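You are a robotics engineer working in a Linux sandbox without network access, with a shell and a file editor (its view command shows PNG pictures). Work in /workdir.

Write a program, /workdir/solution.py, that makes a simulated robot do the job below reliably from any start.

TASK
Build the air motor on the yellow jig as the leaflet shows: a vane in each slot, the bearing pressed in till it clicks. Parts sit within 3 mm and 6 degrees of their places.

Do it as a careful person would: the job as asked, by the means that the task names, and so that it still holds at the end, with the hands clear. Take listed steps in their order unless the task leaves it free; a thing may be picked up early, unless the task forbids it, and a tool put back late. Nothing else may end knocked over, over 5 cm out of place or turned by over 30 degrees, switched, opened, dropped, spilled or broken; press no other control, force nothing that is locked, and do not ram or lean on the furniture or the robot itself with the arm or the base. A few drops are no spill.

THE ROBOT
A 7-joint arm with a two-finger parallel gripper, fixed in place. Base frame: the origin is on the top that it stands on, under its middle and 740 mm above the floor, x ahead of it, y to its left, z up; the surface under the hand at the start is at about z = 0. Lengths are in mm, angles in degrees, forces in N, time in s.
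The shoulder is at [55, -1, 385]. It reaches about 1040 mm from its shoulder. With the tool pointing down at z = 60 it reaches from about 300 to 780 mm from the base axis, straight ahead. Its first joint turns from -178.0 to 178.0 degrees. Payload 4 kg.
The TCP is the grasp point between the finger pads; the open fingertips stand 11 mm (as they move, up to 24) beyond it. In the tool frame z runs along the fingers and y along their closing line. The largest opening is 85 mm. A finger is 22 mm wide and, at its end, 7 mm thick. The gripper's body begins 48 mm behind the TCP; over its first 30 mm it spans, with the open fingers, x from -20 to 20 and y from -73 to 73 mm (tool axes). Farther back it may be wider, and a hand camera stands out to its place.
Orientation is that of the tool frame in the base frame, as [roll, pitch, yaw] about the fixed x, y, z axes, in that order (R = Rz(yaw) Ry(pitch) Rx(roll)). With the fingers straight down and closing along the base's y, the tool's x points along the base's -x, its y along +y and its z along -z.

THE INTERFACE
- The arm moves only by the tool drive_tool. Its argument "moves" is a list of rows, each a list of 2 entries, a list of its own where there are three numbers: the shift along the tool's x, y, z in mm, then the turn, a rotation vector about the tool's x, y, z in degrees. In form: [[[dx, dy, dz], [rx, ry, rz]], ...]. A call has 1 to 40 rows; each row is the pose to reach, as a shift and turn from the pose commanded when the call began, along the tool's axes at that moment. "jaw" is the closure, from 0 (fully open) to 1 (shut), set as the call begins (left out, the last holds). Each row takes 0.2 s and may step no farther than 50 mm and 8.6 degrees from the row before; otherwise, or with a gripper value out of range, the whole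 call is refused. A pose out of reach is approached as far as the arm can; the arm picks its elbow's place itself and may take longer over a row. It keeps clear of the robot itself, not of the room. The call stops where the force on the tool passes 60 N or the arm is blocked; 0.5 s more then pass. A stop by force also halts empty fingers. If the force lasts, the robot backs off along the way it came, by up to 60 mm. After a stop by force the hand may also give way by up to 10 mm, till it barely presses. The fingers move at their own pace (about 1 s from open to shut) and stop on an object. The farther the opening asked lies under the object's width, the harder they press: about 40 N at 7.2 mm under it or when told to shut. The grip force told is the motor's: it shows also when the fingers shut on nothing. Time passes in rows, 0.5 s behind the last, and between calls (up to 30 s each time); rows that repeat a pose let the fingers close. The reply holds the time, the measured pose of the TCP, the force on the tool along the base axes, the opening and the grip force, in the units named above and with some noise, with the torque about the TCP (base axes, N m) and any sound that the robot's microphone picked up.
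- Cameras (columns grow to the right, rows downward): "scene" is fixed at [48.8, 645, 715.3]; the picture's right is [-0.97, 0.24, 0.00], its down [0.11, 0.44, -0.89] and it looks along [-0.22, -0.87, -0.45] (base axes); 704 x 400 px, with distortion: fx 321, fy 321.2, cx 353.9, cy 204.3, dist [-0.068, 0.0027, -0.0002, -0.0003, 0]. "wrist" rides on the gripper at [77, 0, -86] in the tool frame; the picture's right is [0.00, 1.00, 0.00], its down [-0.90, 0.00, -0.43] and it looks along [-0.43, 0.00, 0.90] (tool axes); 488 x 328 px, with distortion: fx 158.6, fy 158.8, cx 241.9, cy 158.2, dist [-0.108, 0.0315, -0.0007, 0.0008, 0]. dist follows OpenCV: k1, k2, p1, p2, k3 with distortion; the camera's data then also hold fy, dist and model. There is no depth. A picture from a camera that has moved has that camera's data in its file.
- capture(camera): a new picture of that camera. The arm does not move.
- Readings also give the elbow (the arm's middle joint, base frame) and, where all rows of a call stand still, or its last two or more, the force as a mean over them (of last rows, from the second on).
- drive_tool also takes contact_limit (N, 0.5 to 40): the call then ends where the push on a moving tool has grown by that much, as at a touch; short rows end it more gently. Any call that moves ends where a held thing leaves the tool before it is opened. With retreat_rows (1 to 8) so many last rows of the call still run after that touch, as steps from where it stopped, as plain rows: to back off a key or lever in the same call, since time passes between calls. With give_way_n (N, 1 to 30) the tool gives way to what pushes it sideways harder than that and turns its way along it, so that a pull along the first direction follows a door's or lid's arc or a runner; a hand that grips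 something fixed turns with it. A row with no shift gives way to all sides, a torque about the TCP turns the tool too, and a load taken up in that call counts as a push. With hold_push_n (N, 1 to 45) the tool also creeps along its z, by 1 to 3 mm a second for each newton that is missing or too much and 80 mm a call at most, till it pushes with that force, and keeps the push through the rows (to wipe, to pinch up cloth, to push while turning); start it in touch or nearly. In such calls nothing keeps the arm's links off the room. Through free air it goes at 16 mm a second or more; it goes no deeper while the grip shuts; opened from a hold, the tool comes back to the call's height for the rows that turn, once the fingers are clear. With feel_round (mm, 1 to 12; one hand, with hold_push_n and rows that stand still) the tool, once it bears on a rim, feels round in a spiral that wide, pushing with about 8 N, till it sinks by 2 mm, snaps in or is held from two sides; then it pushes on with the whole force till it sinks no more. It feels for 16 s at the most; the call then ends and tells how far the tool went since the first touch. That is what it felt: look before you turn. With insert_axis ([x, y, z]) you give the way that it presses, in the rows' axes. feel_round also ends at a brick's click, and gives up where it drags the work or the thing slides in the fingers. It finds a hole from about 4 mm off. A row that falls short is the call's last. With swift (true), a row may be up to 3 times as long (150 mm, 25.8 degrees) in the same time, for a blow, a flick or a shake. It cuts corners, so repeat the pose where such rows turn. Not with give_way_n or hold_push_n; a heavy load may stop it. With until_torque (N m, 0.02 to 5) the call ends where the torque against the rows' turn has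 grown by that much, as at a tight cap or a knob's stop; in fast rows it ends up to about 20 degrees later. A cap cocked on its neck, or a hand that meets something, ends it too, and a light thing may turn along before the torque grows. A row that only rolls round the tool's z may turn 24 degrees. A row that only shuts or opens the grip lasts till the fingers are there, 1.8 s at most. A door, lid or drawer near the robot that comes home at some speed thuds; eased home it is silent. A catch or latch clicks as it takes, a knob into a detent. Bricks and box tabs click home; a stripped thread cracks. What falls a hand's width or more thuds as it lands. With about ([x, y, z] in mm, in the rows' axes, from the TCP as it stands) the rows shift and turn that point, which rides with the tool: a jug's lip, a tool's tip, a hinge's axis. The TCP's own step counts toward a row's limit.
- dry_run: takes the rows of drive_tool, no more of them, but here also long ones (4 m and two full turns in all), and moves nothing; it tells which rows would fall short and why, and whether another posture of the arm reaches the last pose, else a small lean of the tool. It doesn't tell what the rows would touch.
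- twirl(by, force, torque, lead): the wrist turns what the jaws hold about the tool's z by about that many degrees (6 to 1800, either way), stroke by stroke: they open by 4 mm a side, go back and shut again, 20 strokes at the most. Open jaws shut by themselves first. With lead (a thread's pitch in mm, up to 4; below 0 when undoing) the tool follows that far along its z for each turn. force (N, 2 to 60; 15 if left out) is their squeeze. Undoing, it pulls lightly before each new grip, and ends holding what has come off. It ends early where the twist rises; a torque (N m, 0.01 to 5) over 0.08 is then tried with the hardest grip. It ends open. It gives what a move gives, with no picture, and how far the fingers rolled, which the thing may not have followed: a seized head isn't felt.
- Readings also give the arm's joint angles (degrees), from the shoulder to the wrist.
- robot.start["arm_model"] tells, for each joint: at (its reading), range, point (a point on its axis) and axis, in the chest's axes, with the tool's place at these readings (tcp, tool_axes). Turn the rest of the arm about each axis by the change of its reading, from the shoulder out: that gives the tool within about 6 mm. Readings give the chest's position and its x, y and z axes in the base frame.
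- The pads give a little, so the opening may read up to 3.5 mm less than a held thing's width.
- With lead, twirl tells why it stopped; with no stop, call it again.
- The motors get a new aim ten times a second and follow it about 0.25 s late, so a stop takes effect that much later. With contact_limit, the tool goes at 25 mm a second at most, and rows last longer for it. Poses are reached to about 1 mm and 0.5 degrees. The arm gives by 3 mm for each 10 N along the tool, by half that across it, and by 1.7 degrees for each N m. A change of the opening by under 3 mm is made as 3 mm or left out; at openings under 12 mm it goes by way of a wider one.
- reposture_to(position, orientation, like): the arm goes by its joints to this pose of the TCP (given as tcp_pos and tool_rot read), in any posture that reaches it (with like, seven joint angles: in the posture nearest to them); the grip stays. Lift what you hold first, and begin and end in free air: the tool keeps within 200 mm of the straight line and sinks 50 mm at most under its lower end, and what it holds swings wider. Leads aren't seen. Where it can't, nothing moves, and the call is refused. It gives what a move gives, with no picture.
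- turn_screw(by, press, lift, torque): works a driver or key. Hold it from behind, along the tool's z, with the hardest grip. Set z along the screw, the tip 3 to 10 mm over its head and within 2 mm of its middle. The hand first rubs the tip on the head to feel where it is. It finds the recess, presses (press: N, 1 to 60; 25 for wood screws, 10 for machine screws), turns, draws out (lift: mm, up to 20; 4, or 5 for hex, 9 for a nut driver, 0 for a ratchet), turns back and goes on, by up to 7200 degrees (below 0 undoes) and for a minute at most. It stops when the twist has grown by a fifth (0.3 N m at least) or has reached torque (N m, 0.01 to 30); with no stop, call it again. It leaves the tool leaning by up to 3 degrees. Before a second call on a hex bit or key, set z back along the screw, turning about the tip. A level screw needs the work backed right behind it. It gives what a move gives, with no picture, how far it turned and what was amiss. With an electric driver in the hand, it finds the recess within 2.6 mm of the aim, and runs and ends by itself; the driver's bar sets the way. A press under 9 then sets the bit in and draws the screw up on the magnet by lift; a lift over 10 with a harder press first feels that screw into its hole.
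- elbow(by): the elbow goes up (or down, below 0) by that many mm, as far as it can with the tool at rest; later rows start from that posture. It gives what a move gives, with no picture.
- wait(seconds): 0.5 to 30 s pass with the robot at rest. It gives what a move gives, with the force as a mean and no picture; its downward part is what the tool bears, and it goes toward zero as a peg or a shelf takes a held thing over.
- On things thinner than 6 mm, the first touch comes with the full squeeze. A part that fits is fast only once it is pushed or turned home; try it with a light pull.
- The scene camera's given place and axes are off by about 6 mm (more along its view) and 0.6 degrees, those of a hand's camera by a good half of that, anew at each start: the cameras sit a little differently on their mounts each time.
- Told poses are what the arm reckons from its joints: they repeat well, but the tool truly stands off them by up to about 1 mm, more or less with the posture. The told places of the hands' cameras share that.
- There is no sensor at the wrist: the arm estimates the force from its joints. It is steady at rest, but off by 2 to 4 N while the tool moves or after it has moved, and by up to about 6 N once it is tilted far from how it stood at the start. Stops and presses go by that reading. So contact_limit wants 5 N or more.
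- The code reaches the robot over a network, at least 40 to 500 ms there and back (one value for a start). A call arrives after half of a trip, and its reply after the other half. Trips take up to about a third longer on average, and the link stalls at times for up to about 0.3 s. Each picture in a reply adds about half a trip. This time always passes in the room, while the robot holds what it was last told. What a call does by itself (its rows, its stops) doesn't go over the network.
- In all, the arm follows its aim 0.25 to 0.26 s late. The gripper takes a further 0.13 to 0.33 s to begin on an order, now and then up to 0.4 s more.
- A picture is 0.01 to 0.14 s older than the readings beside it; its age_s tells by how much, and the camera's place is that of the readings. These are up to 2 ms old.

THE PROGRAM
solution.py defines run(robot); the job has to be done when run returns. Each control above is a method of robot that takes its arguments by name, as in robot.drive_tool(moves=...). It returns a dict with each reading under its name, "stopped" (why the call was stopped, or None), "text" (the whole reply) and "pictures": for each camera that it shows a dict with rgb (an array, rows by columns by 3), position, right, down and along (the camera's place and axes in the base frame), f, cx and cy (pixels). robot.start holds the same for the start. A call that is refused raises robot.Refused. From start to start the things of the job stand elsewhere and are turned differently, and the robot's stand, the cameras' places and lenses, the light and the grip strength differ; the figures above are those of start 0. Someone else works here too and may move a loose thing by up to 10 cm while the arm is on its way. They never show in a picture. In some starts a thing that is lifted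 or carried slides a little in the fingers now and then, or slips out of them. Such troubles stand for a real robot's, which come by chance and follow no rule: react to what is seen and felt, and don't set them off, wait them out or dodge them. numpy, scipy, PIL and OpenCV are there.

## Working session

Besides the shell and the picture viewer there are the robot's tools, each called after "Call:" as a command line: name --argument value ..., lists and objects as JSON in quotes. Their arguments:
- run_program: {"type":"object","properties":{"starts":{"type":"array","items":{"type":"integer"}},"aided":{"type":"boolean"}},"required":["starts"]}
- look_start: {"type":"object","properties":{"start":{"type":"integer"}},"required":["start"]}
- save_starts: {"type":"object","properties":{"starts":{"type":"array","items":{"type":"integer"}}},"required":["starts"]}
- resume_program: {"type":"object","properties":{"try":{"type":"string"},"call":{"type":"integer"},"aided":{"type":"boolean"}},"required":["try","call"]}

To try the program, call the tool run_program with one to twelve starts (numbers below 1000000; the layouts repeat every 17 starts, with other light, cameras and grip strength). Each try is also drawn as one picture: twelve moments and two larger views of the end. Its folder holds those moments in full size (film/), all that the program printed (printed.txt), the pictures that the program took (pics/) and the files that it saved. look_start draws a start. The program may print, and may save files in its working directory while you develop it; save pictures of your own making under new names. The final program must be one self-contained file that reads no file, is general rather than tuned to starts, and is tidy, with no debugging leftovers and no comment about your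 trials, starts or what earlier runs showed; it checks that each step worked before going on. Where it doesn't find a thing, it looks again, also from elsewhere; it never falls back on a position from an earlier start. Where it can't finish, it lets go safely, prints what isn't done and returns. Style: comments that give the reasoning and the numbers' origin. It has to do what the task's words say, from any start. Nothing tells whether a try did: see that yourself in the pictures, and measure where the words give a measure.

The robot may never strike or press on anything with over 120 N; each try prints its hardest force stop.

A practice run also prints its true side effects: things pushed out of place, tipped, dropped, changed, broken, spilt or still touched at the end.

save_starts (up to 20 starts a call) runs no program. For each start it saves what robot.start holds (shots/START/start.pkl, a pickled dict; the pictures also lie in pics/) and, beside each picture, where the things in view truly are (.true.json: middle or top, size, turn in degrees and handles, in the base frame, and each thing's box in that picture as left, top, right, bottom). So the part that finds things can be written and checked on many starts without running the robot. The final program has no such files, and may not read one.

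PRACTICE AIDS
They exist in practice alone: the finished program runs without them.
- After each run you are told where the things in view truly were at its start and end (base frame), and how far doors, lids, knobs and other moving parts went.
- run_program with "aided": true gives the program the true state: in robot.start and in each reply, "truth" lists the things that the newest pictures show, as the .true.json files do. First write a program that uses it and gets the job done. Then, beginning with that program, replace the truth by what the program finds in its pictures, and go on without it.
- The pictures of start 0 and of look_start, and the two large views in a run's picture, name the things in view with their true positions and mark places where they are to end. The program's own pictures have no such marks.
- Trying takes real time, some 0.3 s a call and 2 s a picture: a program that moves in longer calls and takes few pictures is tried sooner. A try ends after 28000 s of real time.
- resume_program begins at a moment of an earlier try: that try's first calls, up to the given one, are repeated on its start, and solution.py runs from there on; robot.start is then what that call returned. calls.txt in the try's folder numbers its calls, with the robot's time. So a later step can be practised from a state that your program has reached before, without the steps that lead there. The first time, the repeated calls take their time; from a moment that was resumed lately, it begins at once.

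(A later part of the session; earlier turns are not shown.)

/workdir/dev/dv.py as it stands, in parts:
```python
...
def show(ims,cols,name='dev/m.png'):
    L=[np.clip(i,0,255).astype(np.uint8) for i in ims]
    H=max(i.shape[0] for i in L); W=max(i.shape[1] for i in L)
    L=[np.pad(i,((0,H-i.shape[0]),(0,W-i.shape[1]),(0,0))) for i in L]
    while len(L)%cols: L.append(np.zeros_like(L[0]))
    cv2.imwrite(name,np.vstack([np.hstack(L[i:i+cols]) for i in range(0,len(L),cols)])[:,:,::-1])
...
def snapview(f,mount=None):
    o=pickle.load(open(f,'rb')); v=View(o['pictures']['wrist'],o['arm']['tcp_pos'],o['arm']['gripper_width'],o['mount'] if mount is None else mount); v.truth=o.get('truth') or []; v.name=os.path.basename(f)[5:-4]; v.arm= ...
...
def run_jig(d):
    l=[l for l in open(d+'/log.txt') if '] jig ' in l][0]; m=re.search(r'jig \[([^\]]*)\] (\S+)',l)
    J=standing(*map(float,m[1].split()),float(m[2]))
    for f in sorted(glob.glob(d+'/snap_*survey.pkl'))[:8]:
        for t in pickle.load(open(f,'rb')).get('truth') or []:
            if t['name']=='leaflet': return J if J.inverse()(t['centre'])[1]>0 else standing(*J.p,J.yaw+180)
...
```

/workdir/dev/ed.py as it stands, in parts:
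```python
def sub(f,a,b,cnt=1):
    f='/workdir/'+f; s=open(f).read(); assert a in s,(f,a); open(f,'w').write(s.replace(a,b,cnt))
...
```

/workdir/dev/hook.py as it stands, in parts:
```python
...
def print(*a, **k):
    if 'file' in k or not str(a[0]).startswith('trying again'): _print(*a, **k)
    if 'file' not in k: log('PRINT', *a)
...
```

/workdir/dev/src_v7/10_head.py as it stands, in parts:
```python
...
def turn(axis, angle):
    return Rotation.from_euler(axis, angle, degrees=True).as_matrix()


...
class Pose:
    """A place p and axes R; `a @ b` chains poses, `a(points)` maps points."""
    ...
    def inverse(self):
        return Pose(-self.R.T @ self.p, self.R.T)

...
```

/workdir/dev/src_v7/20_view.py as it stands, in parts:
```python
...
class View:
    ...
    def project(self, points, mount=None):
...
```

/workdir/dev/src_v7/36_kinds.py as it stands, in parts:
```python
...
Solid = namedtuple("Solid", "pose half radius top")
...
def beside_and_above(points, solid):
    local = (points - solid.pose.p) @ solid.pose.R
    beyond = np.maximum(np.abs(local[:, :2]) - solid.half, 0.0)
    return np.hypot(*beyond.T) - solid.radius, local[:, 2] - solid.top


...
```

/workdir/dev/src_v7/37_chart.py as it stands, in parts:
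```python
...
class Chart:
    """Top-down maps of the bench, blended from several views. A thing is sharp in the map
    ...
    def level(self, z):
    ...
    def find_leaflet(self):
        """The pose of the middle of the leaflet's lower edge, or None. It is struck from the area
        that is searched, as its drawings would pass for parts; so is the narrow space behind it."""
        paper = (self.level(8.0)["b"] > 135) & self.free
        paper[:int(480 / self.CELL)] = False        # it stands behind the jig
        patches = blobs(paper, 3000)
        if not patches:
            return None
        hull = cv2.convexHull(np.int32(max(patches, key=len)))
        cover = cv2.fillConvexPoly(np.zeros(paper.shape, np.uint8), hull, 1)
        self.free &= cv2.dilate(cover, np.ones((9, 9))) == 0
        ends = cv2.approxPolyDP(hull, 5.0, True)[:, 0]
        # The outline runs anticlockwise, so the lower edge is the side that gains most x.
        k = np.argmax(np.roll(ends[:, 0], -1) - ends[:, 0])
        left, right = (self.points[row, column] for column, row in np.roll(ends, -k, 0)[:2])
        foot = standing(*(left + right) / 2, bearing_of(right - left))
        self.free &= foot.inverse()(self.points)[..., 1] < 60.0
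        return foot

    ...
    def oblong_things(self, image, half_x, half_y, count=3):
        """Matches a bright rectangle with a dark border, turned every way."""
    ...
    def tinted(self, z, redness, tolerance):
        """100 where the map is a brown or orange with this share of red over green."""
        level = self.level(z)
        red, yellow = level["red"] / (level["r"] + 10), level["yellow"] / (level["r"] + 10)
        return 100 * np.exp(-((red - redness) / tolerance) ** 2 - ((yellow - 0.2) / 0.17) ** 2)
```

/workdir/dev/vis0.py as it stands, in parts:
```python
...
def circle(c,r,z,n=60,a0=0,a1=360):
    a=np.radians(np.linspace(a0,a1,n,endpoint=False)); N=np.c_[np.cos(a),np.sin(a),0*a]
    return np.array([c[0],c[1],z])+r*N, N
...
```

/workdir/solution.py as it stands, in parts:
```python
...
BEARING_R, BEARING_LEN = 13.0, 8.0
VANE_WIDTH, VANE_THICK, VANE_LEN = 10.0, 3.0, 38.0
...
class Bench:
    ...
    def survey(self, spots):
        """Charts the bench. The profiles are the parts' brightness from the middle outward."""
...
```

```bash
cd /workdir && grep 'motor\|tap \|turn' runs/064_start111/log.txt | cut -c1-220
```

```text
[33] motor [0.3 0.3] yaw -2.6 share 0.79 litter 0 [] | V 
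[33] turn 3 w 9.7 err [-0.3  0.  -0.3] F [0.8, -0.8, 1.0] [0.11, 0.03, -0.16]
[33]   turned [-0.3  0.1 -0.3] 0.1 F [1.1, -0.6, 0.7] [-0.11, 0.12, -0.05]
[33]   turned [-0.3  0.  -0.3] 0.2 F [1.1, -0.7, 0.2] [0.08, 0.12, 0.04]
[35] motor [ 0.4 -0.6] yaw -0.2 share 0.77 litter 0 [] | V 
[37] tap (0.0, 0.0) z 50 left -0.1 F [ 0.3 -0.4  0.5]
[39] motor [ 0.5 -0.3] yaw 0.2 share 0.79 litter 0 ['120:13.2'] | V 119:12.6
[41] tap (0.0, 0.0) z 50 left -0.4 F [-1.   0.6  0.2]
[43] motor [ 0.7 -0.4] yaw -0.5 share 0.73 litter 0 ['119:13.4', '59:13.9'] | V 61:13.3 119:12.6
[45] tap (0.0, 0.0) z 50 left 0.5 F [-0.4  0.3  2.8]
[47] motor [ 0.6 -0.5] yaw -0.6 share 0.71 litter 0 ['119:12.9', '179:14.7', '59:13.4'] | V 61:13.3 119:12.6 179:14.1
[49] tap (0.0, 0.0) z 50 left 0.2 F [-0.1 -1.3  1.7]
[51] motor [ 0.5 -0.5] yaw -1.0 share 0.73 litter 0 ['119:13.2', '179:14.2', '359:15.2', '59:13.2'] | V 61:13.3 119:12.6 179:14.1 358:16.3
[53] tap (0.0, 0.0) z 71 left -1.0 F [ 0.5 -1.6  0.7]
[55] motor [ 0.7 -0.3] yaw -0.0 share 0.73 litter 0 ['119:13.4', '179:14.2', '299:12.4', '359:14.9', '59:13.2'] | V 61:13.3 119:12.6 179:14.1 299:13.3 358:16.3
[57] tap (0.0, 0.0) z 71 left -0.3 F [ 1.  -0.6 -1.2]
[59] motor [ 0.3 -0.8] yaw -0.7 share 0.72 litter 0 ['119:13.2', '179:14.4', '239:12.2', '299:12.4', '359:15.2', '59:13.2'] | V 61:13.3 119:12.6 179:14.1 239:12.6 299:13.3 358:16.3
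```

```bash
cd /workdir && cat > dev/t77.py <<'EOF'
exec(open('dev/dv.py').read())
d='runs/064_start117'
J=run_jig(d)
ims=[]
for n in (70,71,72):
    v=snapview(glob.glob(f'{d}/snap_{n:03d}*')[0]); im=v.rgb.clip(0,255).astype(np.uint8).copy()
    cv2.circle(im,tuple(int(x) for x in v.project([253.5,581.6,27.])),14,(0,255,0),1); ims.append(im)
for rng in (range(62,70),range(197,206)):
    S=[snapview(glob.glob(f'{d}/snap_{n:03d}*')[0]) for n in rng]
    c=Chart(S,J); L=c.level(8.0); im=np.dstack([L['r'],L['r']-L['red'],L['b']])*1.2
    im[~c.free]*=.5
    q=(J.inverse()([253.5,581.6,0])[:2]-[-450,-400])/1.5
    im=im.clip(0,255).astype(np.uint8).copy(); cv2.circle(im,tuple(int(x) for x in q),10,(0,255,0),1)
    ims.append(cv2.resize(im[::-1],(488,348))); print(c.leaflet and (c.leaflet.p,c.leaflet.yaw))
    sheet = c.leaflet @ Pose(R=turn("x", 54.0)) @ Pose([0, 164, 0]); so=Solid(sheet,(210,164),15.,20.)
    print(beside_and_above(np.array([[253.5,581.6,27.],[254.7,583.9,10.5],[269,578,30],[253.5,581.6,0]]),so))
show(ims,3)
EOF
python3 dev/t77.py
```

```text
(array([190.75269685, 454.24099942,   0.        ]), 44.06968451374199)
(array([-15., -15., -15., -15.]), array([-42.85252805, -53.21267798, -30.27476928, -58.72272986]))
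(array([188.62767734, 452.12338471,   0.        ]), 44.07565717915485)
(array([-15., -15., -15., -15.]), array([-42.87617322, -53.23611552, -30.29768648, -58.74637504]))
```

View /workdir/dev/m.png

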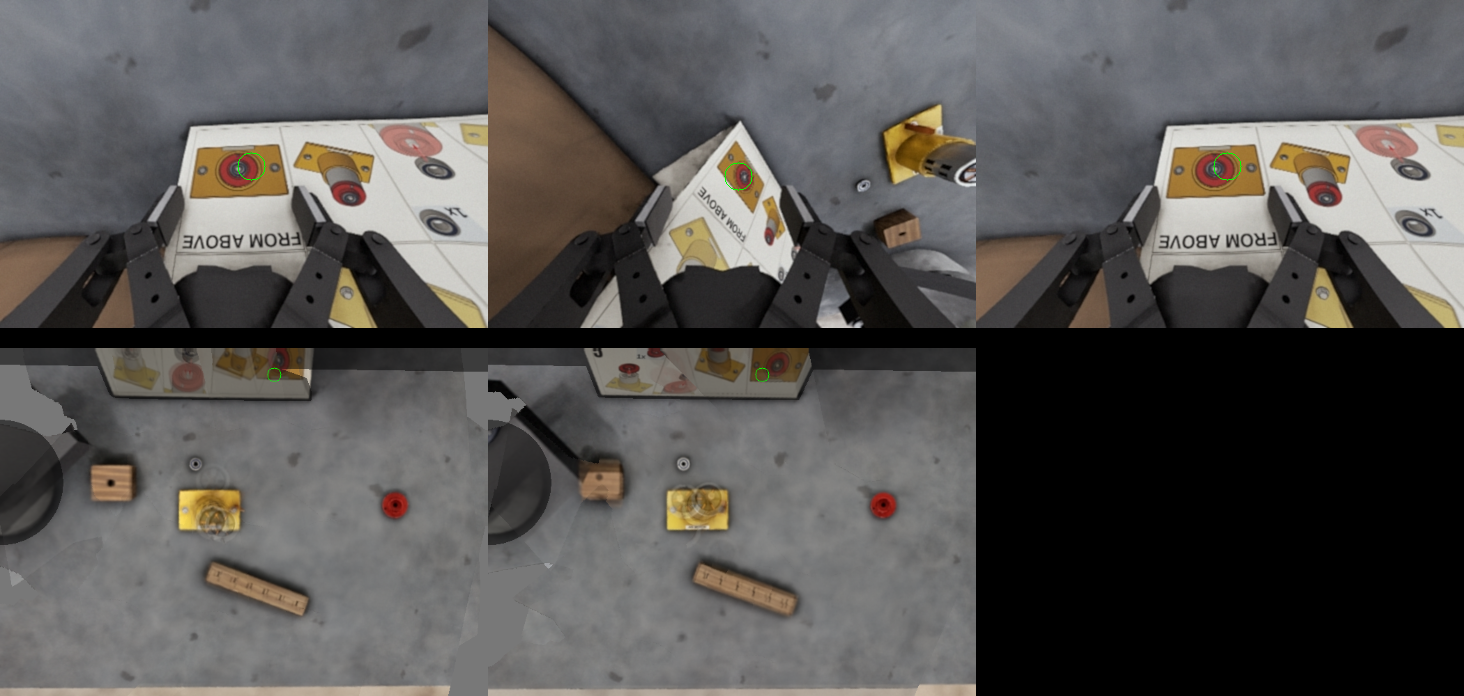

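```bash
cd /workdir && python3 - <<'EOF'
exec(open('dev/ed.py').read())
sub('src/37_chart.py','''        self.free &= foot.inverse()(self.points)[..., 1] < 60.0
''','''        # A drawing at the sheet's side can cut a corner off the outline, so its whole width (420) counts.
        along, behind, _ = np.moveaxis(foot.inverse()(self.points), -1, 0)
        self.free &= behind < np.where(np.abs(along) < 215.0, 0.0, 60.0)
''')
EOF
cat > dev/t78.py <<'EOF'
exec(open('dev/dv.py').read())
ims=[]
jobs=[('runs/064_start117',range(62,70)),('runs/064_start117',range(177,185))]+[(f'runs/064_start{n}',None) for n in (111,113,116,118,119,120,121,122,123,124)]
for d,rng in jobs:
    J=run_jig(d)
    F=[glob.glob(f'{d}/snap_{n:03d}*')[0] for n in rng] if rng else sorted(glob.glob(d+'/snap_*survey.pkl'))[:8]
    c=Chart([snapview(f) for f in F],J); L=c.level(8.0); im=np.dstack([L['r'],L['r']-L['red'],L['b']])*1.2
    im[~c.free]*=.5
    ims.append(cv2.resize(im.clip(0,255).astype(np.uint8)[::-1],(350,250)))
    if rng: print([(round(s,2),p.p.round()) for s,p in c.oblong_things(c.tinted(BEARING_LEN, 0.45, 0.15), VANE_LEN / 2, VANE_WIDTH / 2, 4)])
show(ims,4)
EOF
python3 dev/t78.py; cp -r src dev/src_v8; bash dev/final.sh; cp solution.py dev/final_b.py; md5sum solution.py; wc -l solution.py; python3 -m pyflakes solution.py 2>&1 | head; awk 'length>120' solution.py | wc -l; cat src/30_jig.py src/40_arm.py src/50_setup.py | grep -v '# dev$'
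```

```text
[(0.27, array([393., 317.,   0.])), (0.26, array([625., 544.,   0.])), (0.26, array([191., 211.,   0.])), (0.24, array([659., 558.,   0.]))]
[(0.26, array([190., 212.,   0.])), (0.26, array([625., 544.,   0.])), (0.23, array([635., 588.,   0.])), (0.23, array([401., 322.,   0.]))]
built final
221:        usual = np.abs(np.log((colours + 1) / (np.median(colours, 0) + 1))).max(1).argsort()
c56c1facb06121e41097ebf7e3b04f52  solution.py
2031 solution.py
python3.13: No module named pyflakes
0

# ---------------------------------------------------------------- the jig

def jig_model():
    """The jig's edges, at the places where close pictures from all sides put them."""
    def beside_cup(points, across, eye):
        seen = turned_away(points, across, eye)
        for z in (20.0, 33.0, JIG_RIM_TOP):
            sight = points + (eye - points) * (z - points[:, 2:]) / (eye[2] - points[:, 2:])
            seen &= np.hypot(sight[:, 0], sight[:, 1]) > JIG_RIM_R + 3
        return seen

    def against_bench(points, across, eye):
        behind = points + (points - eye) * (points[:, 2:] - JIG_BASE_TOP) / (eye[2] - points[:, 2:])
        return turned_away(points, across, eye) & (np.abs(behind[:, :2]) > np.add(JIG_HALF, 3)).any(1)

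    a, b = JIG_HALF
    z = JIG_BASE_TOP - 2.0      # the paint ends under a 2 mm bevel
    model = []
    for channel in ("yellow", "r"):
        for s in (-1, 1):
            model.append(line((s * a, -0.9 * b, z), (s * a, 0.9 * b, z), (s, 0, 0), 12, channel, -1, beside_cup))
            model.append(line((-0.9 * a, s * b, z), (0.9 * a, s * b, z), (0, s, 0), 18, channel, -1, beside_cup))
    return model + [ring(32.9, JIG_RIM_TOP, "r", -1, against_bench),
                    ring(27.6, JIG_RIM_TOP - 1.3, "yellow", 1, facing),
                    ring(26.7, JIG_FLOOR + 1.2, "b", -1, turned_away),
                    ring(6.8, JIG_FLOOR - 0.3, "b", 1)]


JIG = jig_model()


def blobs(mask, least):
    """The pixels (column, row) of each connected patch with at least so many of them."""
    labels, count = ndimage.label(mask, np.ones((3, 3)))
    patches = [np.argwhere(labels[box] == k + 1)[:, ::-1] + [box[1].start, box[0].start]
               for k, box in enumerate(ndimage.find_objects(labels, count))]
    return [patch for patch in patches if len(patch) >= least]


def spot_jig(views):
    """The jig's rough pose (its yaw only up to a half turn) from the view that shows it best, or
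    None. It scores about 8, other yellow things and the leaflet's drawings of it under 4."""
    best = None, 6.0
    for view in views:
        yellow = (view.channels["yellow"] > 0.4 * view.channels["r"]) & (view.channels["r"] > 90)
        for patch in blobs(yellow & (view.clear > 0), 60):
            points = view.on_level(patch, 20.0)
            middle = points.mean(0)
            if not 40 < np.ptp(points[:, :2], axis=0).max() < 260 or apart(middle, (0, 0)) > 900:
                continue
            poses = [standing(middle[0], middle[1], 0.0, yaw) for yaw in range(0, 180, 10)]
            pose, _ = scan([view], JIG, poses, 30.0, 5.0, span=2.0)
            poses = [standing(*pose.p, pose.yaw + d) for d in (-6, -3, 0, 3, 6)]
            best = max(best, scan([view], JIG, poses, 6.0, 1.5, span=1.5), key=lambda found: found[1])
    return best[0]


def calibrate(views, jig):
    """Solves for the jig's pose and the camera mount's error together, from views that
    look at the jig from several sides. Gives both and the share of edge points that fit."""
    def pose_of(x):
        return standing(jig.p[0] + x[6], jig.p[1] + x[7], 0.0, jig.yaw + x[8])

    # Until the mount is known, each view needs its own fit to pick the right edges.
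    poses = []
    for view in views:
        rough = [standing(jig.p[0], jig.p[1], z, jig.yaw) for z in (-8, -4, 0, 4, 8)]
        poses.append(fit_standing([view], JIG, scan([view], JIG, rough, 18.0, 1.5, 1.5)[0], rise=8.0)[0])
    x = np.r_[views[0].mount, 0.0, 0.0, 0.0]
    for width in (2.0, 1.5, 1.2):
        found = [find_edges(view, JIG, pose, width) for view, pose in zip(views, poses)]

        def misses(y):
            pose = pose_of(y)
            return np.concatenate([((view.project(pose(points), y[:6]) - pixels) * normals).sum(1)
                                   for view, (points, pixels, normals, _) in zip(views, found)])
        for _ in range(2):
            x = solve(misses, x, np.zeros(9), (6, 6, 6, 0.4, 0.4, 0.4, 30, 30, 10))
        for view in views:
            view.set_mount(x[:6])
        poses = [pose_of(x)] * len(views)
    return pose_of(x), x[:6], float((np.abs(misses(x)) < 0.7).sum() / sum(f[3] for f in found))


def label_to_front(views, jig):
    """Settles the jig's half turn by its white label, which lies on the pin's side."""
    label = np.array([[x, y, JIG_BASE_TOP] for x in range(-18, 19, 3) for y in (-39.0, -36.5)])
    whiteness = []
    for half_turn in (0.0, 180.0):
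        pose = standing(*jig.p, jig.yaw + half_turn)
        values = np.ravel([view.values("b", pose(label)) for view in views])
        # The cup hides the label in some views, so only the brighter values count.
        whiteness.append(np.nanpercentile(values, 80))
    return standing(*jig.p, jig.yaw + 180.0 * int(whiteness[1] > whiteness[0]))


# ---------------------------------------------------------------- the arm

SHOULDER = np.array([60.0, 0.0, 385.0])     # from the arm model, as are the lengths below
WRIST = np.array([0.0, 0.0, -310.0])        # in the tool frame
SAFE_Z = 140.0      # only the leaflet and the back board are higher, even with a part fallen on the motor


def twist_of(pose):
    """About the angle of the last joint: 0 with the camera looking at the robot."""
    return wrap(heading_and_tilt(pose)[0] - bearing_of(pose.p - SHOULDER) - 180.0)


def strain(pose):
    """How awkward a pose is for the arm; infinite if it is out of reach. The wrist gets from
    243 to 735 from the shoulder, and the last joint to 175 degrees; the margins leave the elbow
    some play. Leaning by over 56 degrees, the forearm would come down among the things."""
    wrist, twist = pose(WRIST) - SHOULDER, twist_of(pose)
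    stretch = np.linalg.norm(wrist)
    passing = np.linalg.norm([*wrist[:2], max(wrist[2], 0.0)])      # the least on the way down to it
    if not 265.0 < stretch < 718.0 or passing < 246.0 or abs(twist) > 145.0 or pose.R[2, 2] > -0.55:
        return np.inf
    return (twist / 80.0) ** 2 + max(stretch - 680.0, 300.0 - stretch, 0.0) / 15.0


def within_reach(pose):
    return np.isfinite(strain(pose))


def drawn_in(pose):
    """The pose, moved towards or away from the robot if the wrist is too far or too near."""
    wrist = pose(WRIST) - SHOULDER
    level = np.sqrt(max(np.clip(np.linalg.norm(wrist), 260.0, 724.0) ** 2 - wrist[2] ** 2, 0.0))
    return pose.shifted((level - np.hypot(*wrist[:2])) * towards(bearing_of(wrist)))


def viewpoint(point, distance, twist, tilt, ahead=0.0):
    """The tool's pose that has a point at this distance from the camera, `ahead` degrees
    past the picture's middle towards the fingers."""
    heading = bearing_of(point - SHOULDER) + 180.0 + twist
    axes = hand((0, 0, 0), heading, tilt).R
    ray = turn("y", -ahead) @ CAMERA_AXES[2]
    return Pose(point - axes @ (CAMERA_AT + distance * ray), axes)


def rows(start, goal, step, spin=None, bend=0.0):
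    """Poses from start to goal, along an arc round the robot so as not to cut close to it.
    `spin` picks the way round for the heading, and `bend` swerves to one side.
    If the turning takes longer than the way, it gets a head start."""
    if spin is None:
        spin = wrap(heading_and_tilt(goal)[0] - heading_and_tilt(start)[0])
    lean = rotation_vector(start.R.T @ turn("z", -spin) @ goal.R)
    swing = wrap(bearing_of(goal.p - SHOULDER) - bearing_of(start.p - SHOULDER))
    first, last = start.p - SHOULDER, turn("z", -swing) @ (goal.p - SHOULDER)
    way = np.linalg.norm([*(last - first), np.pi * bend,
                          np.radians(swing) * max(np.hypot(*first[:2]), np.hypot(*last[:2]))])
    moving = int(way / step - 1e-6) + 1
    count = max(moving, int((abs(spin) + np.linalg.norm(lean)) / 8.0) + 1)
    swerve, poses = bend * towards(bearing_of(goal.p - start.p) + 90.0), []
    for left in range(count - 1, -1, -1):
        gone, turned = max(1.0 - left / moving, 0.0), 1.0 - left / count
        poses.append(Pose(
            SHOULDER + turn("z", gone * swing) @ (first + gone * (last - first)) + np.sin(np.pi * gone) * swerve,
            turn("z", turned * spin) @ start.R @ rotation(turned * lean)))
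    return poses


class Arm:
    """Moves the robot by poses in the base frame and keeps its latest readings."""

    def __init__(self, robot):
        self.robot = robot
        self.mount = np.zeros(6)
        self.load = np.zeros((0, 3))    # the corners of what is held, in the tool frame
        self.tall = []                  # the solids that are known to stand higher than SAFE_Z
        self.note(robot.start)
        self.aim = self.pose            # the commanded pose, which rows count from

    def note(self, reply):
        self.reply = reply
        self.opening = reply["gripper_width"]
        self.pose = Pose(reply["tcp_pos"],
                         Rotation.from_euler("xyz", reply["tool_rot"], degrees=True).as_matrix())

    def order(self, control, **arguments):
        try:
            self.note(control(**arguments))
        except self.robot.Refused as refusal:
            raise Trouble("the robot refused: %s" % refusal) from None

    def drive(self, poses, **options):
        """Runs rows through these poses. Tells whether it came to the last one."""
        # 20 rows turn by less than a half turn, so their rotation vectors don't wrap.
        # The short call comes first, so that the pause between calls isn't near the goal.
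        for end in range(len(poses) % 20 or 20, len(poses) + 1, 20):
            part = poses[max(end - 20, 0):end]
            steps = [self.aim.inverse() @ pose for pose in part]
            self.order(self.robot.drive_tool, **options,
                       moves=[[step.p.tolist(), rotation_vector(step.R).tolist()] for step in steps])
            if self.reply["stopped"] or differ(self.pose, part[-1], 5.0, 3.0):
                self.aim = self.pose
                return False
            self.aim = part[-1]
        return True

    def move(self, goal, step=20.0, **options):
        """Goes to a pose nearby; a last still row lets the arm come to rest."""
        return self.drive(rows(self.aim, goal, step) + [goal], **options)

    def raised(self, pose, floor=SAFE_Z):
        """The pose, lifted if need be till the hand and its load are above the floor,
        which is a height or a list of solids."""
        points = pose(np.vstack([hand_points(0.0, round(self.opening)), self.load]))
        rise = floor - points[:, 2].min() if np.isscalar(floor) else rise_over(points, floor)
        return pose.shifted(max(rise, 0.0) * UP)

    def across(self, goal, floor, step, bend=0.0):
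        """The poses that lead up and across to over a goal, with the last joint kept off its stops."""
        start, last_joint = self.aim, self.reply["joint angles"][6]
        spin = (twist_of(goal) - last_joint - wrap(twist_of(start) - last_joint)
                + wrap(bearing_of(goal.p - SHOULDER) - bearing_of(start.p - SHOULDER)))
        return [drawn_in(self.raised(self.raised(pose, floor), self.tall))
                for pose in [start] + rows(start, goal, step, spin, bend)]

    def follow(self, way_of, floor, step, **options):
        """Goes through the poses that way_of() gives, from a good posture."""
        self.keep_posture(floor)
        for _ in range(2):
            way = [self.aim] + way_of()
            if self.drive([row for a, b in zip(way, way[1:] + way[-1:]) for row in rows(a, b, step)], **options):
                # At rest in free air the tool is within about 1 of the commanded pose. If it seems
                # not to be, a push has left that pose beyond the measured one, and `aim` is wrong.
                if differ(self.pose, self.aim, 1.5, 1.5):
                    self.aim = self.pose
                return
            if self.reply["stopped"]:
                raise Trouble(self.reply["stopped"])
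            self.unwind()       # a joint has run into its stop
        raise Trouble("the arm can't reach that place")

    def travel(self, goal, floor=SAFE_Z, **options):
        """Goes up, across and down to a pose."""
        self.follow(lambda: self.across(goal, floor, 30.0) + [goal], floor, 35.0, **options)

    def carry(self, goal, solids):
        """Brings the load over a goal. It goes slowly, and by the lowest way round and over
        the solids, so that a part that slips out neither tumbles nor rolls far."""
        def lowest_way():
            low = goal.at_height(min(goal.p[2], self.aim.p[2]))
            ways = [self.across(low, solids, 16.0, bend) for bend in (0, 40, -40, 80, -80, 120, -120)]
            return min(ways, key=lambda way: sum(pose.p[2] - low.p[2] + 500.0 * (not within_reach(pose))
                                                 for pose in way))
        self.follow(lowest_way, solids, 21.0)

    def keep_posture(self, floor):
        """The arm picks its own posture, and that drifts: the elbow sinks to one side, and
        a strong lean of the hand can flip the wrist over."""
        sideways = np.cross(UP, towards(bearing_of(self.pose(WRIST) - SHOULDER)))
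        if abs((self.reply["elbow"] - SHOULDER) @ sideways) > 170.0:
            self.move(self.raised(self.aim, floor))
            self.order(self.robot.elbow, by=400.0)
        if abs(self.reply["joint angles"][4]) > 125.0:
            self.unwind()

    def unwind(self):
        """Takes the plain posture. The tool may sink by 50 and stray by 200 on the way,
        so this is done well above the leaflet, whose top is at 270."""
        self.move(drawn_in(self.raised(self.aim, 340.0)))
        outward = bearing_of(self.aim.p - SHOULDER)
        plain = hand(SHOULDER + 420.0 * towards(outward), outward + 180.0)
        self.order(self.robot.reposture_to, position=plain.p.tolist(), like=[outward, 20, 0, 100, 0, 60, 0],
                   orientation=Rotation.from_matrix(plain.R).as_euler("xyz", degrees=True).tolist())
        self.aim = self.pose if self.reply["stopped"] else plain

    def lower(self, goal, limit=7.0):
        """Goes over a pose and down to it, but stops at a touch. Tells how far above it the tool is."""
        over = goal.at_height(self.aim.p[2])
        self.drive(rows(self.aim, over, 5.0) + [over] + rows(over, goal, 5.0) + [goal], contact_limit=limit)
        return self.pose.p[2] - goal.p[2]

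    def lift(self, by):
        return self.move(self.aim.shifted(by * UP))

    def feel_round(self, radius, push):
        """Lets the hand search for a hole under what it holds, and push it in."""
        self.drive([self.aim] * 2, hold_push_n=push, feel_round=radius,
                   insert_axis=(-self.aim.R[2]).tolist())
        self.aim = self.pose

    def wipe(self, way, push):
        """Moves level by `way`, bearing down all along."""
        self.move(self.aim.shifted(way), 5.0, hold_push_n=push, insert_axis=(-self.aim.R[2]).tolist())
        self.aim = self.pose

    def jaws(self, opening):
        self.drive([self.aim], jaw=closure(opening))

    def look(self):
        picture = self.robot.capture(camera="wrist")["pictures"]["wrist"]
        return View(picture, self.pose.p, self.opening, self.mount)


def closure(opening):
    return float(np.clip(1 - opening / JAW_SPAN, 0, 1))


# ---------------------------------------------------------------- getting one's bearings

def sweep(arm):
    """The first picture, then more from a sweep round the robot. The sweep keeps
    the starting height and stays near the robot, where there is room."""
    azimuth, height = bearing_of(arm.pose.p - SHOULDER), max(arm.pose.p[2], 300.0)
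    yield View(arm.robot.start["pictures"]["wrist"], arm.pose.p, arm.opening, arm.mount)
    side = -np.sign(azimuth) or 1.0
    for swing in (25, 0, 50, -25, 75, -50, 100, 125):
        outward = azimuth + side * swing
        twist = np.copysign(90.0, arm.reply["joint angles"][6])     # the picture's width lies outward
        arm.travel(hand(SHOULDER + 400.0 * towards(outward), outward + 180.0 + twist).at_height(height))
        yield arm.look()


def measure_jig(arm, rough):
    """Calibrates the camera on the jig and gives the jig's pose. Looks from all round, near
    and far, straight and aslant, keep the mount's shift and its turn apart."""
    side = np.copysign(1.0, arm.reply["joint angles"][6])
    views = []
    for twist, distance, tilt, ahead in ((135, 270, 0, -15), (135, 205, 20, 0), (90, 205, 0, -25),
                                         (45, 205, 0, 5), (0, 210, -15, -5), (-45, 260, 0, -30),
                                         (-90, 205, 20, 0), (-135, 205, 0, 5)):
        pose = arm.raised(viewpoint(rough([0, 0, 30]), distance, side * twist, tilt, ahead), PIN_TOP + 14.0)
        if within_reach(pose):
            # The way to the first of them may lead over the leaflet, so it keeps its height.
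            arm.travel(pose, SAFE_Z if views else max(arm.aim.p[2] - 30.0, SAFE_Z))
            views.append(arm.look())
    # From afar the base plate may have been half hidden, so its turn is taken from these views.
    rough = len(views) >= 4 and spot_jig(views)
    if not rough:
        raise Trouble("the jig doesn't show from enough sides")
    jig, mount, share = calibrate(views, rough)
    if share < 0.6:
        raise Trouble("the pictures of the jig don't agree")
    arm.mount = mount
    return label_to_front(views, jig)


def find_jig(arm):
    for view in sweep(arm):
        rough = spot_jig([view])
        try:
            if rough:
                return measure_jig(arm, rough)
        except Trouble as trouble:
            print("trying again:", trouble)
            arm.move(drawn_in(arm.raised(arm.aim, 300.0)))      # back above the leaflet
    raise Stuck("the yellow jig is not to be found")


def look_down_on(arm, point, distance):
    """A picture from about straight above a point, or from the nearest place within reach."""
    outward = towards(bearing_of(point - SHOULDER))
    for shift in sorted(range(-300, 301, 30), key=abs):
        for tilt, ahead in ((15, -10), (25, 0), (0, -20), (-10, -25)):
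            pose = viewpoint(point + shift * outward, distance, 0.0, tilt, ahead)
            if within_reach(pose) and apart(pose.p, SHOULDER) > 260.0:
                arm.travel(pose)
                return arm.look()
    raise Trouble("the arm can't look at the bench")
```

View /workdir/dev/m.png

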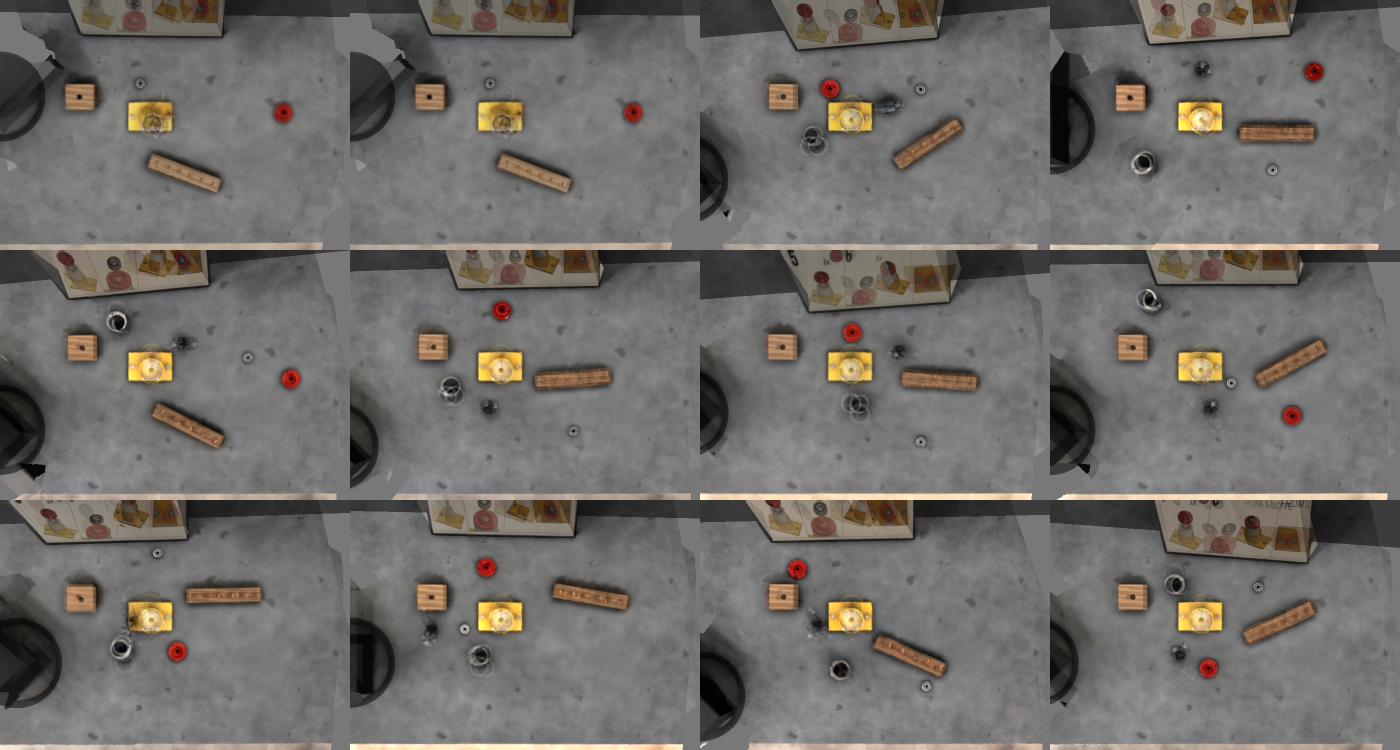

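Call:
run_program --starts '[125,126,127,128,129,130,131,132,133,134,135,136]' --aided false

```text
start 125: the program ran to its end; ended at 598 s after 257 calls; force stops 0; side effects: none; picture: runs/065_start125/film.png
truly, at the start (base frame, mm): slotted rotor middle [538.0, -81.0, 38.0], turned -15.0 degrees; motor cylinder middle [522.0, 16.0, 19.0], turned -157.0 degrees; fibre vane middle [449.0, -213.0, 25.0], turned 59.0 degrees; fibre vane middle [480.0, -232.0, 25.0], turned 59.0 degrees; fibre vane middle [511.0, -250.0, 25.0], turned 59.0 degrees; fibre vane middle [541.0, -269.0, 25.0], turned 59.0 degrees; fibre vane middle [572.0, -288.0, 25.0], turned 59.0 degrees; fibre vane middle [603.0, -306.0, 25.0], turned 59.0 degrees; end plate middle [344.0, -130.0, 8.0], turned 80.0 degrees; rotor bearing middle [561.0, -157.0, 4.0], turned -95.0 degrees; vane rack middle [526.0, -260.0, 10.0], turned -31.0 degrees
truly, at the end (base frame, mm): slotted rotor middle [417.0, -78.0, 58.0], turned 16.0 degrees; motor cylinder middle [417.0, -78.0, 61.0], turned -45.0 degrees; end plate middle [418.0, -78.0, 88.0], turned -45.0 degrees; rotor bearing middle [418.0, -78.0, 92.0], turned -79.0 degrees; rotor block middle [318.0, 106.0, 15.0], turned -45.0 degrees; vane rack middle [526.0, -260.0, 10.0], turned -31.0 degrees; leaflet middle [578.0, 202.0, 133.0], turned -39.0 degrees
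All parts are in, and the bearing has clicked.

start 126: the program ran to its end; ended at 777 s after 271 calls; force stops 0; side effects: none; picture: runs/065_start126/film.png
truly, at the start (base frame, mm): slotted rotor middle [524.0, -175.0, 38.0], turned 174.0 degrees; motor cylinder middle [238.0, -251.0, 19.0], turned 65.0 degrees; end plate middle [362.0, -421.0, 8.0], turned 121.0 degrees; rotor bearing middle [572.0, -283.0, 4.0], turned -173.0 degrees
truly, at the end (base frame, mm): slotted rotor middle [453.0, -255.0, 58.0], turned -104.0 degrees; motor cylinder middle [453.0, -255.0, 61.0], turned -47.0 degrees; end plate middle [453.0, -255.0, 88.0], turned -45.0 degrees; rotor bearing middle [453.0, -255.0, 92.0], turned 180.0 degrees; rotor block middle [354.0, -71.0, 15.0], turned -45.0 degrees; leaflet middle [736.0, -155.0, 133.0], turned -43.0 degrees; vane rack middle [635.0, -431.0, 10.0], turned -20.0 degrees
All parts are in, and the bearing has clicked.

start 127: the program ran to its end; ended at 500 s after 223 calls; force stops 0; side effects: none; picture: runs/065_start127/film.png
truly, at the start (base frame, mm): slotted rotor middle [260.0, -130.0, 38.0], turned 61.0 degrees; motor cylinder middle [143.0, -153.0, 19.0], turned 80.0 degrees; fibre vane middle [449.0, -288.0, 25.0], turned 45.0 degrees; fibre vane middle [475.0, -314.0, 25.0], turned 45.0 degrees; fibre vane middle [500.0, -339.0, 25.0], turned 45.0 degrees; fibre vane middle [525.0, -364.0, 25.0], turned 45.0 degrees; fibre vane middle [551.0, -390.0, 25.0], turned 45.0 degrees; fibre vane middle [576.0, -415.0, 25.0], turned 45.0 degrees; end plate middle [437.0, -84.0, 8.0], turned -155.0 degrees; rotor bearing middle [302.0, -264.0, 4.0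], turned 64.0 degrees; vane rack middle [513.0, -352.0, 10.0], turned -45.0 degrees
truly, at the end (base frame, mm): slotted rotor middle [382.0, -184.0, 58.0], turned 134.0 degrees; motor cylinder middle [381.0, -184.0, 61.0], turned -43.0 degrees; end plate middle [382.0, -184.0, 88.0], turned -44.0 degrees; rotor bearing middle [382.0, -184.0, 92.0], turned 88.0 degrees; rotor block middle [283.0, 0.0, 15.0], turned -45.0 degrees; vane rack middle [513.0, -351.0, 10.0], turned -44.0 degrees; leaflet middle [526.0, 88.0, 133.0], turned -40.0 degrees
All parts are in, and the bearing has clicked.

start 128: the program ran to its end; ended at 641 s after 259 calls; force stops 0; side effects: none; picture: runs/065_start128/film.png
truly, at the start (base frame, mm): slotted rotor middle [591.0, -278.0, 18.0], turned -124.0 degrees; motor cylinder middle [362.0, -192.0, 19.0], turned 38.0 degrees; fibre vane middle [508.0, -423.0, 25.0], turned 78.0 degrees; fibre vane middle [543.0, -430.0, 25.0], turned 78.0 degrees; fibre vane middle [578.0, -437.0, 25.0], turned 78.0 degrees; fibre vane middle [613.0, -445.0, 25.0], turned 78.0 degrees; fibre vane middle [649.0, -452.0, 25.0], turned 78.0 degrees; fibre vane middle [684.0, -460.0, 25.0], turned 78.0 degrees; end plate middle [504.0, -117.0, 8.0], turned 16.0 degrees; rotor bearing middle [695.0, -311.0, 4.0], turned 74.0 degrees; leaflet middle [742.0, -25.0, 133.0], turned -40.0 degrees; rotor block middle [389.0, -35.0, 15.0], turned -45.0 degrees
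truly, at the end (base frame, mm): slotted rotor middle [488.0, -219.0, 58.0], turned 15.0 degrees; motor cylinder middle [489.0, -219.0, 61.0], turned -46.0 degrees; end plate middle [488.0, -219.0, 88.0], turned -45.0 degrees; rotor bearing middle [488.0, -219.0, 92.0], turned 75.0 degrees; rotor block middle [389.0, -35.0, 15.0], turned -45.0 degrees; vane rack middle [595.0, -441.0, 10.0], turned -12.0 degrees; leaflet middle [742.0, -25.0, 133.0], turned -40.0 degrees
All parts are in, and the bearing has clicked.

start 129: the program ran to its end; ended at 540 s after 224 calls; force stops 0; side effects: none; picture: runs/065_start129/film.png
truly, at the start (base frame, mm): slotted rotor middle [335.0, -148.0, 38.0], turned 55.0 degrees; motor cylinder middle [436.0, -39.0, 19.0], turned -163.0 degrees; fibre vane middle [350.0, -279.0, 25.0], turned 73.0 degrees; fibre vane middle [385.0, -289.0, 25.0], turned 73.0 degrees; fibre vane middle [419.0, -300.0, 25.0], turned 73.0 degrees; fibre vane middle [453.0, -310.0, 25.0], turned 73.0 degrees; fibre vane middle [488.0, -321.0, 25.0], turned 73.0 degrees; fibre vane middle [522.0, -331.0, 25.0], turned 73.0 degrees; end plate middle [563.0, -155.0, 8.0], turned 38.0 degrees; rotor bearing middle [668.0, -355.0, 4.0], turned -27.0 degrees; leaflet middle [705.0, 39.0, 133.0], turned -43.0 degrees; vane rack middle [436.0, -305.0, 10.0], turned -17.0 degrees; rotor block middle [318.0, 35.0, 15.0], turned -45.0 degrees
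truly, at the end (base frame, mm): slotted rotor middle [418.0, -148.0, 58.0], turned 137.0 degrees; motor cylinder middle [417.0, -148.0, 61.0], turned -45.0 degrees; end plate middle [418.0, -148.0, 88.0], turned -45.0 degrees; rotor bearing middle [418.0, -148.0, 92.0], turned -24.0 degrees; vane rack middle [436.0, -305.0, 10.0], turned -17.0 degrees; rotor block middle [318.0, 35.0, 15.0], turned -45.0 degrees; leaflet middle [705.0, 39.0, 133.0], turned -43.0 degrees
All parts are in, and the bearing has clicked.

start 130: the program ran to its end; ended at 585 s after 236 calls; force stops 0; side effects: none; picture: runs/065_start130/film.png
truly, at the start (base frame, mm): slotted rotor middle [451.0, 175.0, 38.0], turned 68.0 degrees; motor cylinder middle [291.0, -107.0, 19.0], turned -58.0 degrees; fibre vane middle [590.0, -10.0, 25.0], turned 90.0 degrees; fibre vane middle [626.0, -10.0, 25.0], turned 90.0 degrees; fibre vane middle [662.0, -10.0, 25.0], turned 90.0 degrees; fibre vane middle [698.0, -10.0, 25.0], turned 90.0 degrees; fibre vane middle [734.0, -10.0, 25.0], turned 90.0 degrees; fibre vane middle [770.0, -10.0, 25.0], turned 90.0 degrees; end plate middle [792.0, 176.0, 8.0], turned -160.0 degrees; rotor bearing middle [668.0, -120.0, 4.0], turned 109.0 degrees; leaflet middle [501.0, 369.0, 133.0], turned 4.0 degrees; rotor block middle [250.0, 100.0, 15.0], turned 0.0 degrees
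truly, at the end (base frame, mm): slotted rotor middle [450.0, 40.0, 58.0], turned -179.0 degrees; motor cylinder middle [450.0, 40.0, 61.0], turned 2.0 degrees; end plate middle [450.0, 40.0, 88.0], turned 1.0 degrees; rotor bearing middle [450.0, 40.0, 92.0], turned 136.0 degrees; rotor block middle [250.0, 100.0, 15.0], turned 0.0 degrees; vane rack middle [679.0, -10.0, 10.0], turned 0.0 degrees; leaflet middle [501.0, 369.0, 133.0], turned 4.0 degrees
All parts are in, and the bearing has clicked.

start 131: the program ran to its end; ended at 828 s after 336 calls; force stops 0; side effects: none; picture: runs/065_start131/film.png
truly, at the start (base frame, mm): slotted rotor middle [597.0, -254.0, 38.0], turned 72.0 degrees; motor cylinder middle [273.0, -223.0, 19.0], turned -160.0 degrees; fibre vane middle [511.0, -388.0, 25.0], turned 55.0 degrees; fibre vane middle [541.0, -408.0, 25.0], turned 55.0 degrees; fibre vane middle [570.0, -429.0, 25.0], turned 55.0 degrees; fibre vane middle [600.0, -449.0, 25.0], turned 55.0 degrees; fibre vane middle [630.0, -470.0, 25.0], turned 55.0 degrees; fibre vane middle [659.0, -490.0, 25.0], turned 55.0 degrees; end plate middle [484.0, -317.0, 8.0], turned -133.0 degrees; rotor bearing middle [413.0, -400.0, 4.0], turned -133.0 degrees; leaflet middle [629.0, -4.0, 133.0], turned -48.0 degrees; rotor block middle [318.0, -35.0, 15.0], turned -45.0 degrees
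truly, at the end (base frame, mm): slotted rotor middle [417.0, -219.0, 58.0], turned -165.0 degrees; motor cylinder middle [417.0, -219.0, 61.0], turned -46.0 degrees; end plate middle [417.0, -220.0, 88.0], turned -45.0 degrees; rotor bearing middle [417.0, -220.0, 92.0], turned -127.0 degrees; rotor block middle [318.0, -35.0, 15.0], turned -45.0 degrees; leaflet middle [629.0, -4.0, 133.0], turned -48.0 degrees; vane rack middle [585.0, -438.0, 10.0], turned -35.0 degrees
All parts are in, and the bearing has clicked.

start 132: the program ran to its end; ended at 599 s after 227 calls; force stops 0; side effects: none; picture: runs/065_start132/film.png
truly, at the start (base frame, mm): slotted rotor middle [294.0, 76.0, 38.0], turned -33.0 degrees; motor cylinder middle [303.0, -163.0, 19.0], turned -140.0 degrees; fibre vane middle [488.0, -244.0, 25.0], turned 69.0 degrees; fibre vane middle [521.0, -257.0, 25.0], turned 69.0 degrees; fibre vane middle [555.0, -270.0, 25.0], turned 69.0 degrees; fibre vane middle [588.0, -283.0, 25.0], turned 69.0 degrees; fibre vane middle [622.0, -296.0, 25.0], turned 69.0 degrees; fibre vane middle [655.0, -309.0, 25.0], turned 69.0 degrees; end plate middle [512.0, -488.0, 8.0], turned -67.0 degrees; rotor bearing middle [778.0, -219.0, 4.0], turned 103.0 degrees; leaflet middle [681.0, 70.0, 133.0], turned -31.0 degrees; rotor block middle [389.0, 36.0, 15.0], turned -45.0 degrees; vane rack middle [572.0, -276.0, 10.0], turned -21.0 degrees
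truly, at the end (base frame, mm): slotted rotor middle [488.0, -148.0, 58.0], turned -45.0 degrees; motor cylinder middle [488.0, -148.0, 61.0], turned -44.0 degrees; end plate middle [488.0, -148.0, 88.0], turned -44.0 degrees; rotor bearing middle [488.0, -148.0, 92.0], turned 98.0 degrees; vane rack middle [572.0, -276.0, 10.0], turned -21.0 degrees; rotor block middle [389.0, 36.0, 15.0], turned -45.0 degrees; leaflet middle [681.0, 70.0, 133.0], turned -31.0 degrees
All parts are in, and the bearing has clicked.

start 133: the program ran to its end; ended at 537 s after 235 calls; force stops 0; side effects: none; picture: runs/065_start133/film.png
truly, at the start (base frame, mm): slotted rotor middle [571.0, -203.0, 38.0], turned -47.0 degrees; motor cylinder middle [478.0, -27.0, 19.0], turned 165.0 degrees; fibre vane middle [378.0, -304.0, 25.0], turned 19.0 degrees; fibre vane middle [390.0, -338.0, 25.0], turned 19.0 degrees; fibre vane middle [401.0, -372.0, 25.0], turned 19.0 degrees; fibre vane middle [413.0, -406.0, 25.0], turned 19.0 degrees; fibre vane middle [425.0, -440.0, 25.0], turned 19.0 degrees; fibre vane middle [437.0, -474.0, 25.0], turned 19.0 degrees; end plate middle [725.0, -509.0, 8.0], turned 166.0 degrees; rotor bearing middle [679.0, -372.0, 4.0], turned 90.0 degrees; vane rack middle [407.0, -389.0, 10.0], turned -71.0 degrees; rotor block middle [354.0, 0.0, 15.0], turned -45.0 degrees; leaflet middle [649.0, 75.0, 133.0], turned -39.0 degrees
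truly, at the end (base frame, mm): slotted rotor middle [452.0, -184.0, 58.0], turned 15.0 degrees; motor cylinder middle [452.0, -183.0, 61.0], turned -45.0 degrees; end plate middle [453.0, -184.0, 88.0], turned -44.0 degrees; rotor bearing middle [453.0, -184.0, 92.0], turned 95.0 degrees; rotor block middle [354.0, 0.0, 15.0], turned -45.0 degrees; vane rack middle [407.0, -389.0, 10.0], turned -71.0 degrees; leaflet middle [649.0, 75.0, 133.0], turned -39.0 degrees
All parts are in, and the bearing has clicked.

start 134: the program ran to its end; ended at 610 s after 250 calls; force stops 0; side effects: none; picture: runs/065_start134/film.png
truly, at the start (base frame, mm): slotted rotor middle [303.0, 390.0, 38.0], turned -64.0 degrees; motor cylinder middle [468.0, 94.0, 19.0], turned 133.0 degrees; fibre vane middle [472.0, 189.0, 25.0], turned 115.0 degrees; fibre vane middle [504.0, 205.0, 25.0], turned 115.0 degrees; fibre vane middle [537.0, 220.0, 25.0], turned 115.0 degrees; fibre vane middle [570.0, 235.0, 25.0], turned 115.0 degrees; fibre vane middle [602.0, 250.0, 25.0], turned 115.0 degrees; fibre vane middle [635.0, 265.0, 25.0], turned 115.0 degrees; end plate middle [637.0, 565.0, 8.0], turned -26.0 degrees; rotor bearing middle [270.0, 325.0, 4.0], turned -164.0 degrees; vane rack middle [553.0, 227.0, 10.0], turned 25.0 degrees
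truly, at the end (base frame, mm): slotted rotor middle [361.0, 276.0, 58.0], turned -136.0 degrees; motor cylinder middle [361.0, 276.0, 61.0], turned 45.0 degrees; end plate middle [361.0, 276.0, 88.0], turned 45.0 degrees; rotor bearing middle [361.0, 276.0, 92.0], turned -150.0 degrees; vane rack middle [553.0, 227.0, 10.0], turned 25.0 degrees; rotor block middle [177.0, 177.0, 15.0], turned 45.0 degrees; leaflet middle [123.0, 521.0, 133.0], turned 44.0 degrees
trying again: stopped in row 5: the held thing left the tool; the commanded pose is now the measured one
All parts are in, and the bearing has clicked.

start 135: the program ran to its end; ended at 532 s after 235 calls; force stops 0; side effects: none; picture: runs/065_start135/film.png
truly, at the start (base frame, mm): slotted rotor middle [408.0, -248.0, 38.0], turned -111.0 degrees; motor cylinder middle [371.0, -131.0, 19.0], turned -104.0 degrees; fibre vane middle [582.0, -305.0, 25.0], turned 49.0 degrees; fibre vane middle [610.0, -329.0, 25.0], turned 49.0 degrees; end plate middle [646.0, -68.0, 8.0], turned 37.0 degrees; rotor bearing middle [541.0, -477.0, 4.0], turned -69.0 degrees; rotor block middle [424.0, 0.0, 15.0], turned -45.0 degrees; vane rack middle [650.0, -364.0, 10.0], turned -41.0 degrees
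truly, at the end (base frame, mm): slotted rotor middle [523.0, -184.0, 58.0], turned -46.0 degrees; motor cylinder middle [524.0, -184.0, 61.0], turned -45.0 degrees; end plate middle [523.0, -184.0, 88.0], turned -45.0 degrees; rotor bearing middle [523.0, -184.0, 92.0], turned -31.0 degrees; rotor block middle [424.0, 0.0, 15.0], turned -45.0 degrees; vane rack middle [650.0, -364.0, 10.0], turned -41.0 degrees; leaflet middle [819.0, -4.0, 133.0], turned -44.0 degrees
All parts are in, and the bearing has clicked.

start 136: the program ran to its end; ended at 652 s after 271 calls; force stops 0; side effects: none; picture: runs/065_start136/film.png
truly, at the start (base frame, mm): slotted rotor middle [591.0, -326.0, 38.0], turned -67.0 degrees; motor cylinder middle [387.0, -353.0, 19.0], turned 144.0 degrees; fibre vane middle [553.0, -405.0, 25.0], turned 41.0 degrees; fibre vane middle [576.0, -432.0, 25.0], turned 41.0 degrees; fibre vane middle [600.0, -459.0, 25.0], turned 41.0 degrees; fibre vane middle [624.0, -486.0, 25.0], turned 41.0 degrees; fibre vane middle [648.0, -513.0, 25.0], turned 41.0 degrees; fibre vane middle [672.0, -540.0, 25.0], turned 41.0 degrees; end plate middle [529.0, -187.0, 8.0], turned -117.0 degrees; rotor bearing middle [443.0, -565.0, 4.0], turned -164.0 degrees
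truly, at the end (base frame, mm): slotted rotor middle [453.0, -254.0, 58.0], turned 16.0 degrees; motor cylinder middle [453.0, -254.0, 61.0], turned -46.0 degrees; end plate middle [453.0, -255.0, 88.0], turned -46.0 degrees; rotor bearing middle [453.0, -255.0, 92.0], turned -136.0 degrees; rotor block middle [354.0, -71.0, 15.0], turned -45.0 degrees; leaflet middle [705.0, -115.0, 133.0], turned -41.0 degrees; vane rack middle [612.0, -472.0, 10.0], turned -49.0 degrees
All parts are in, and the bearing has clicked.
```

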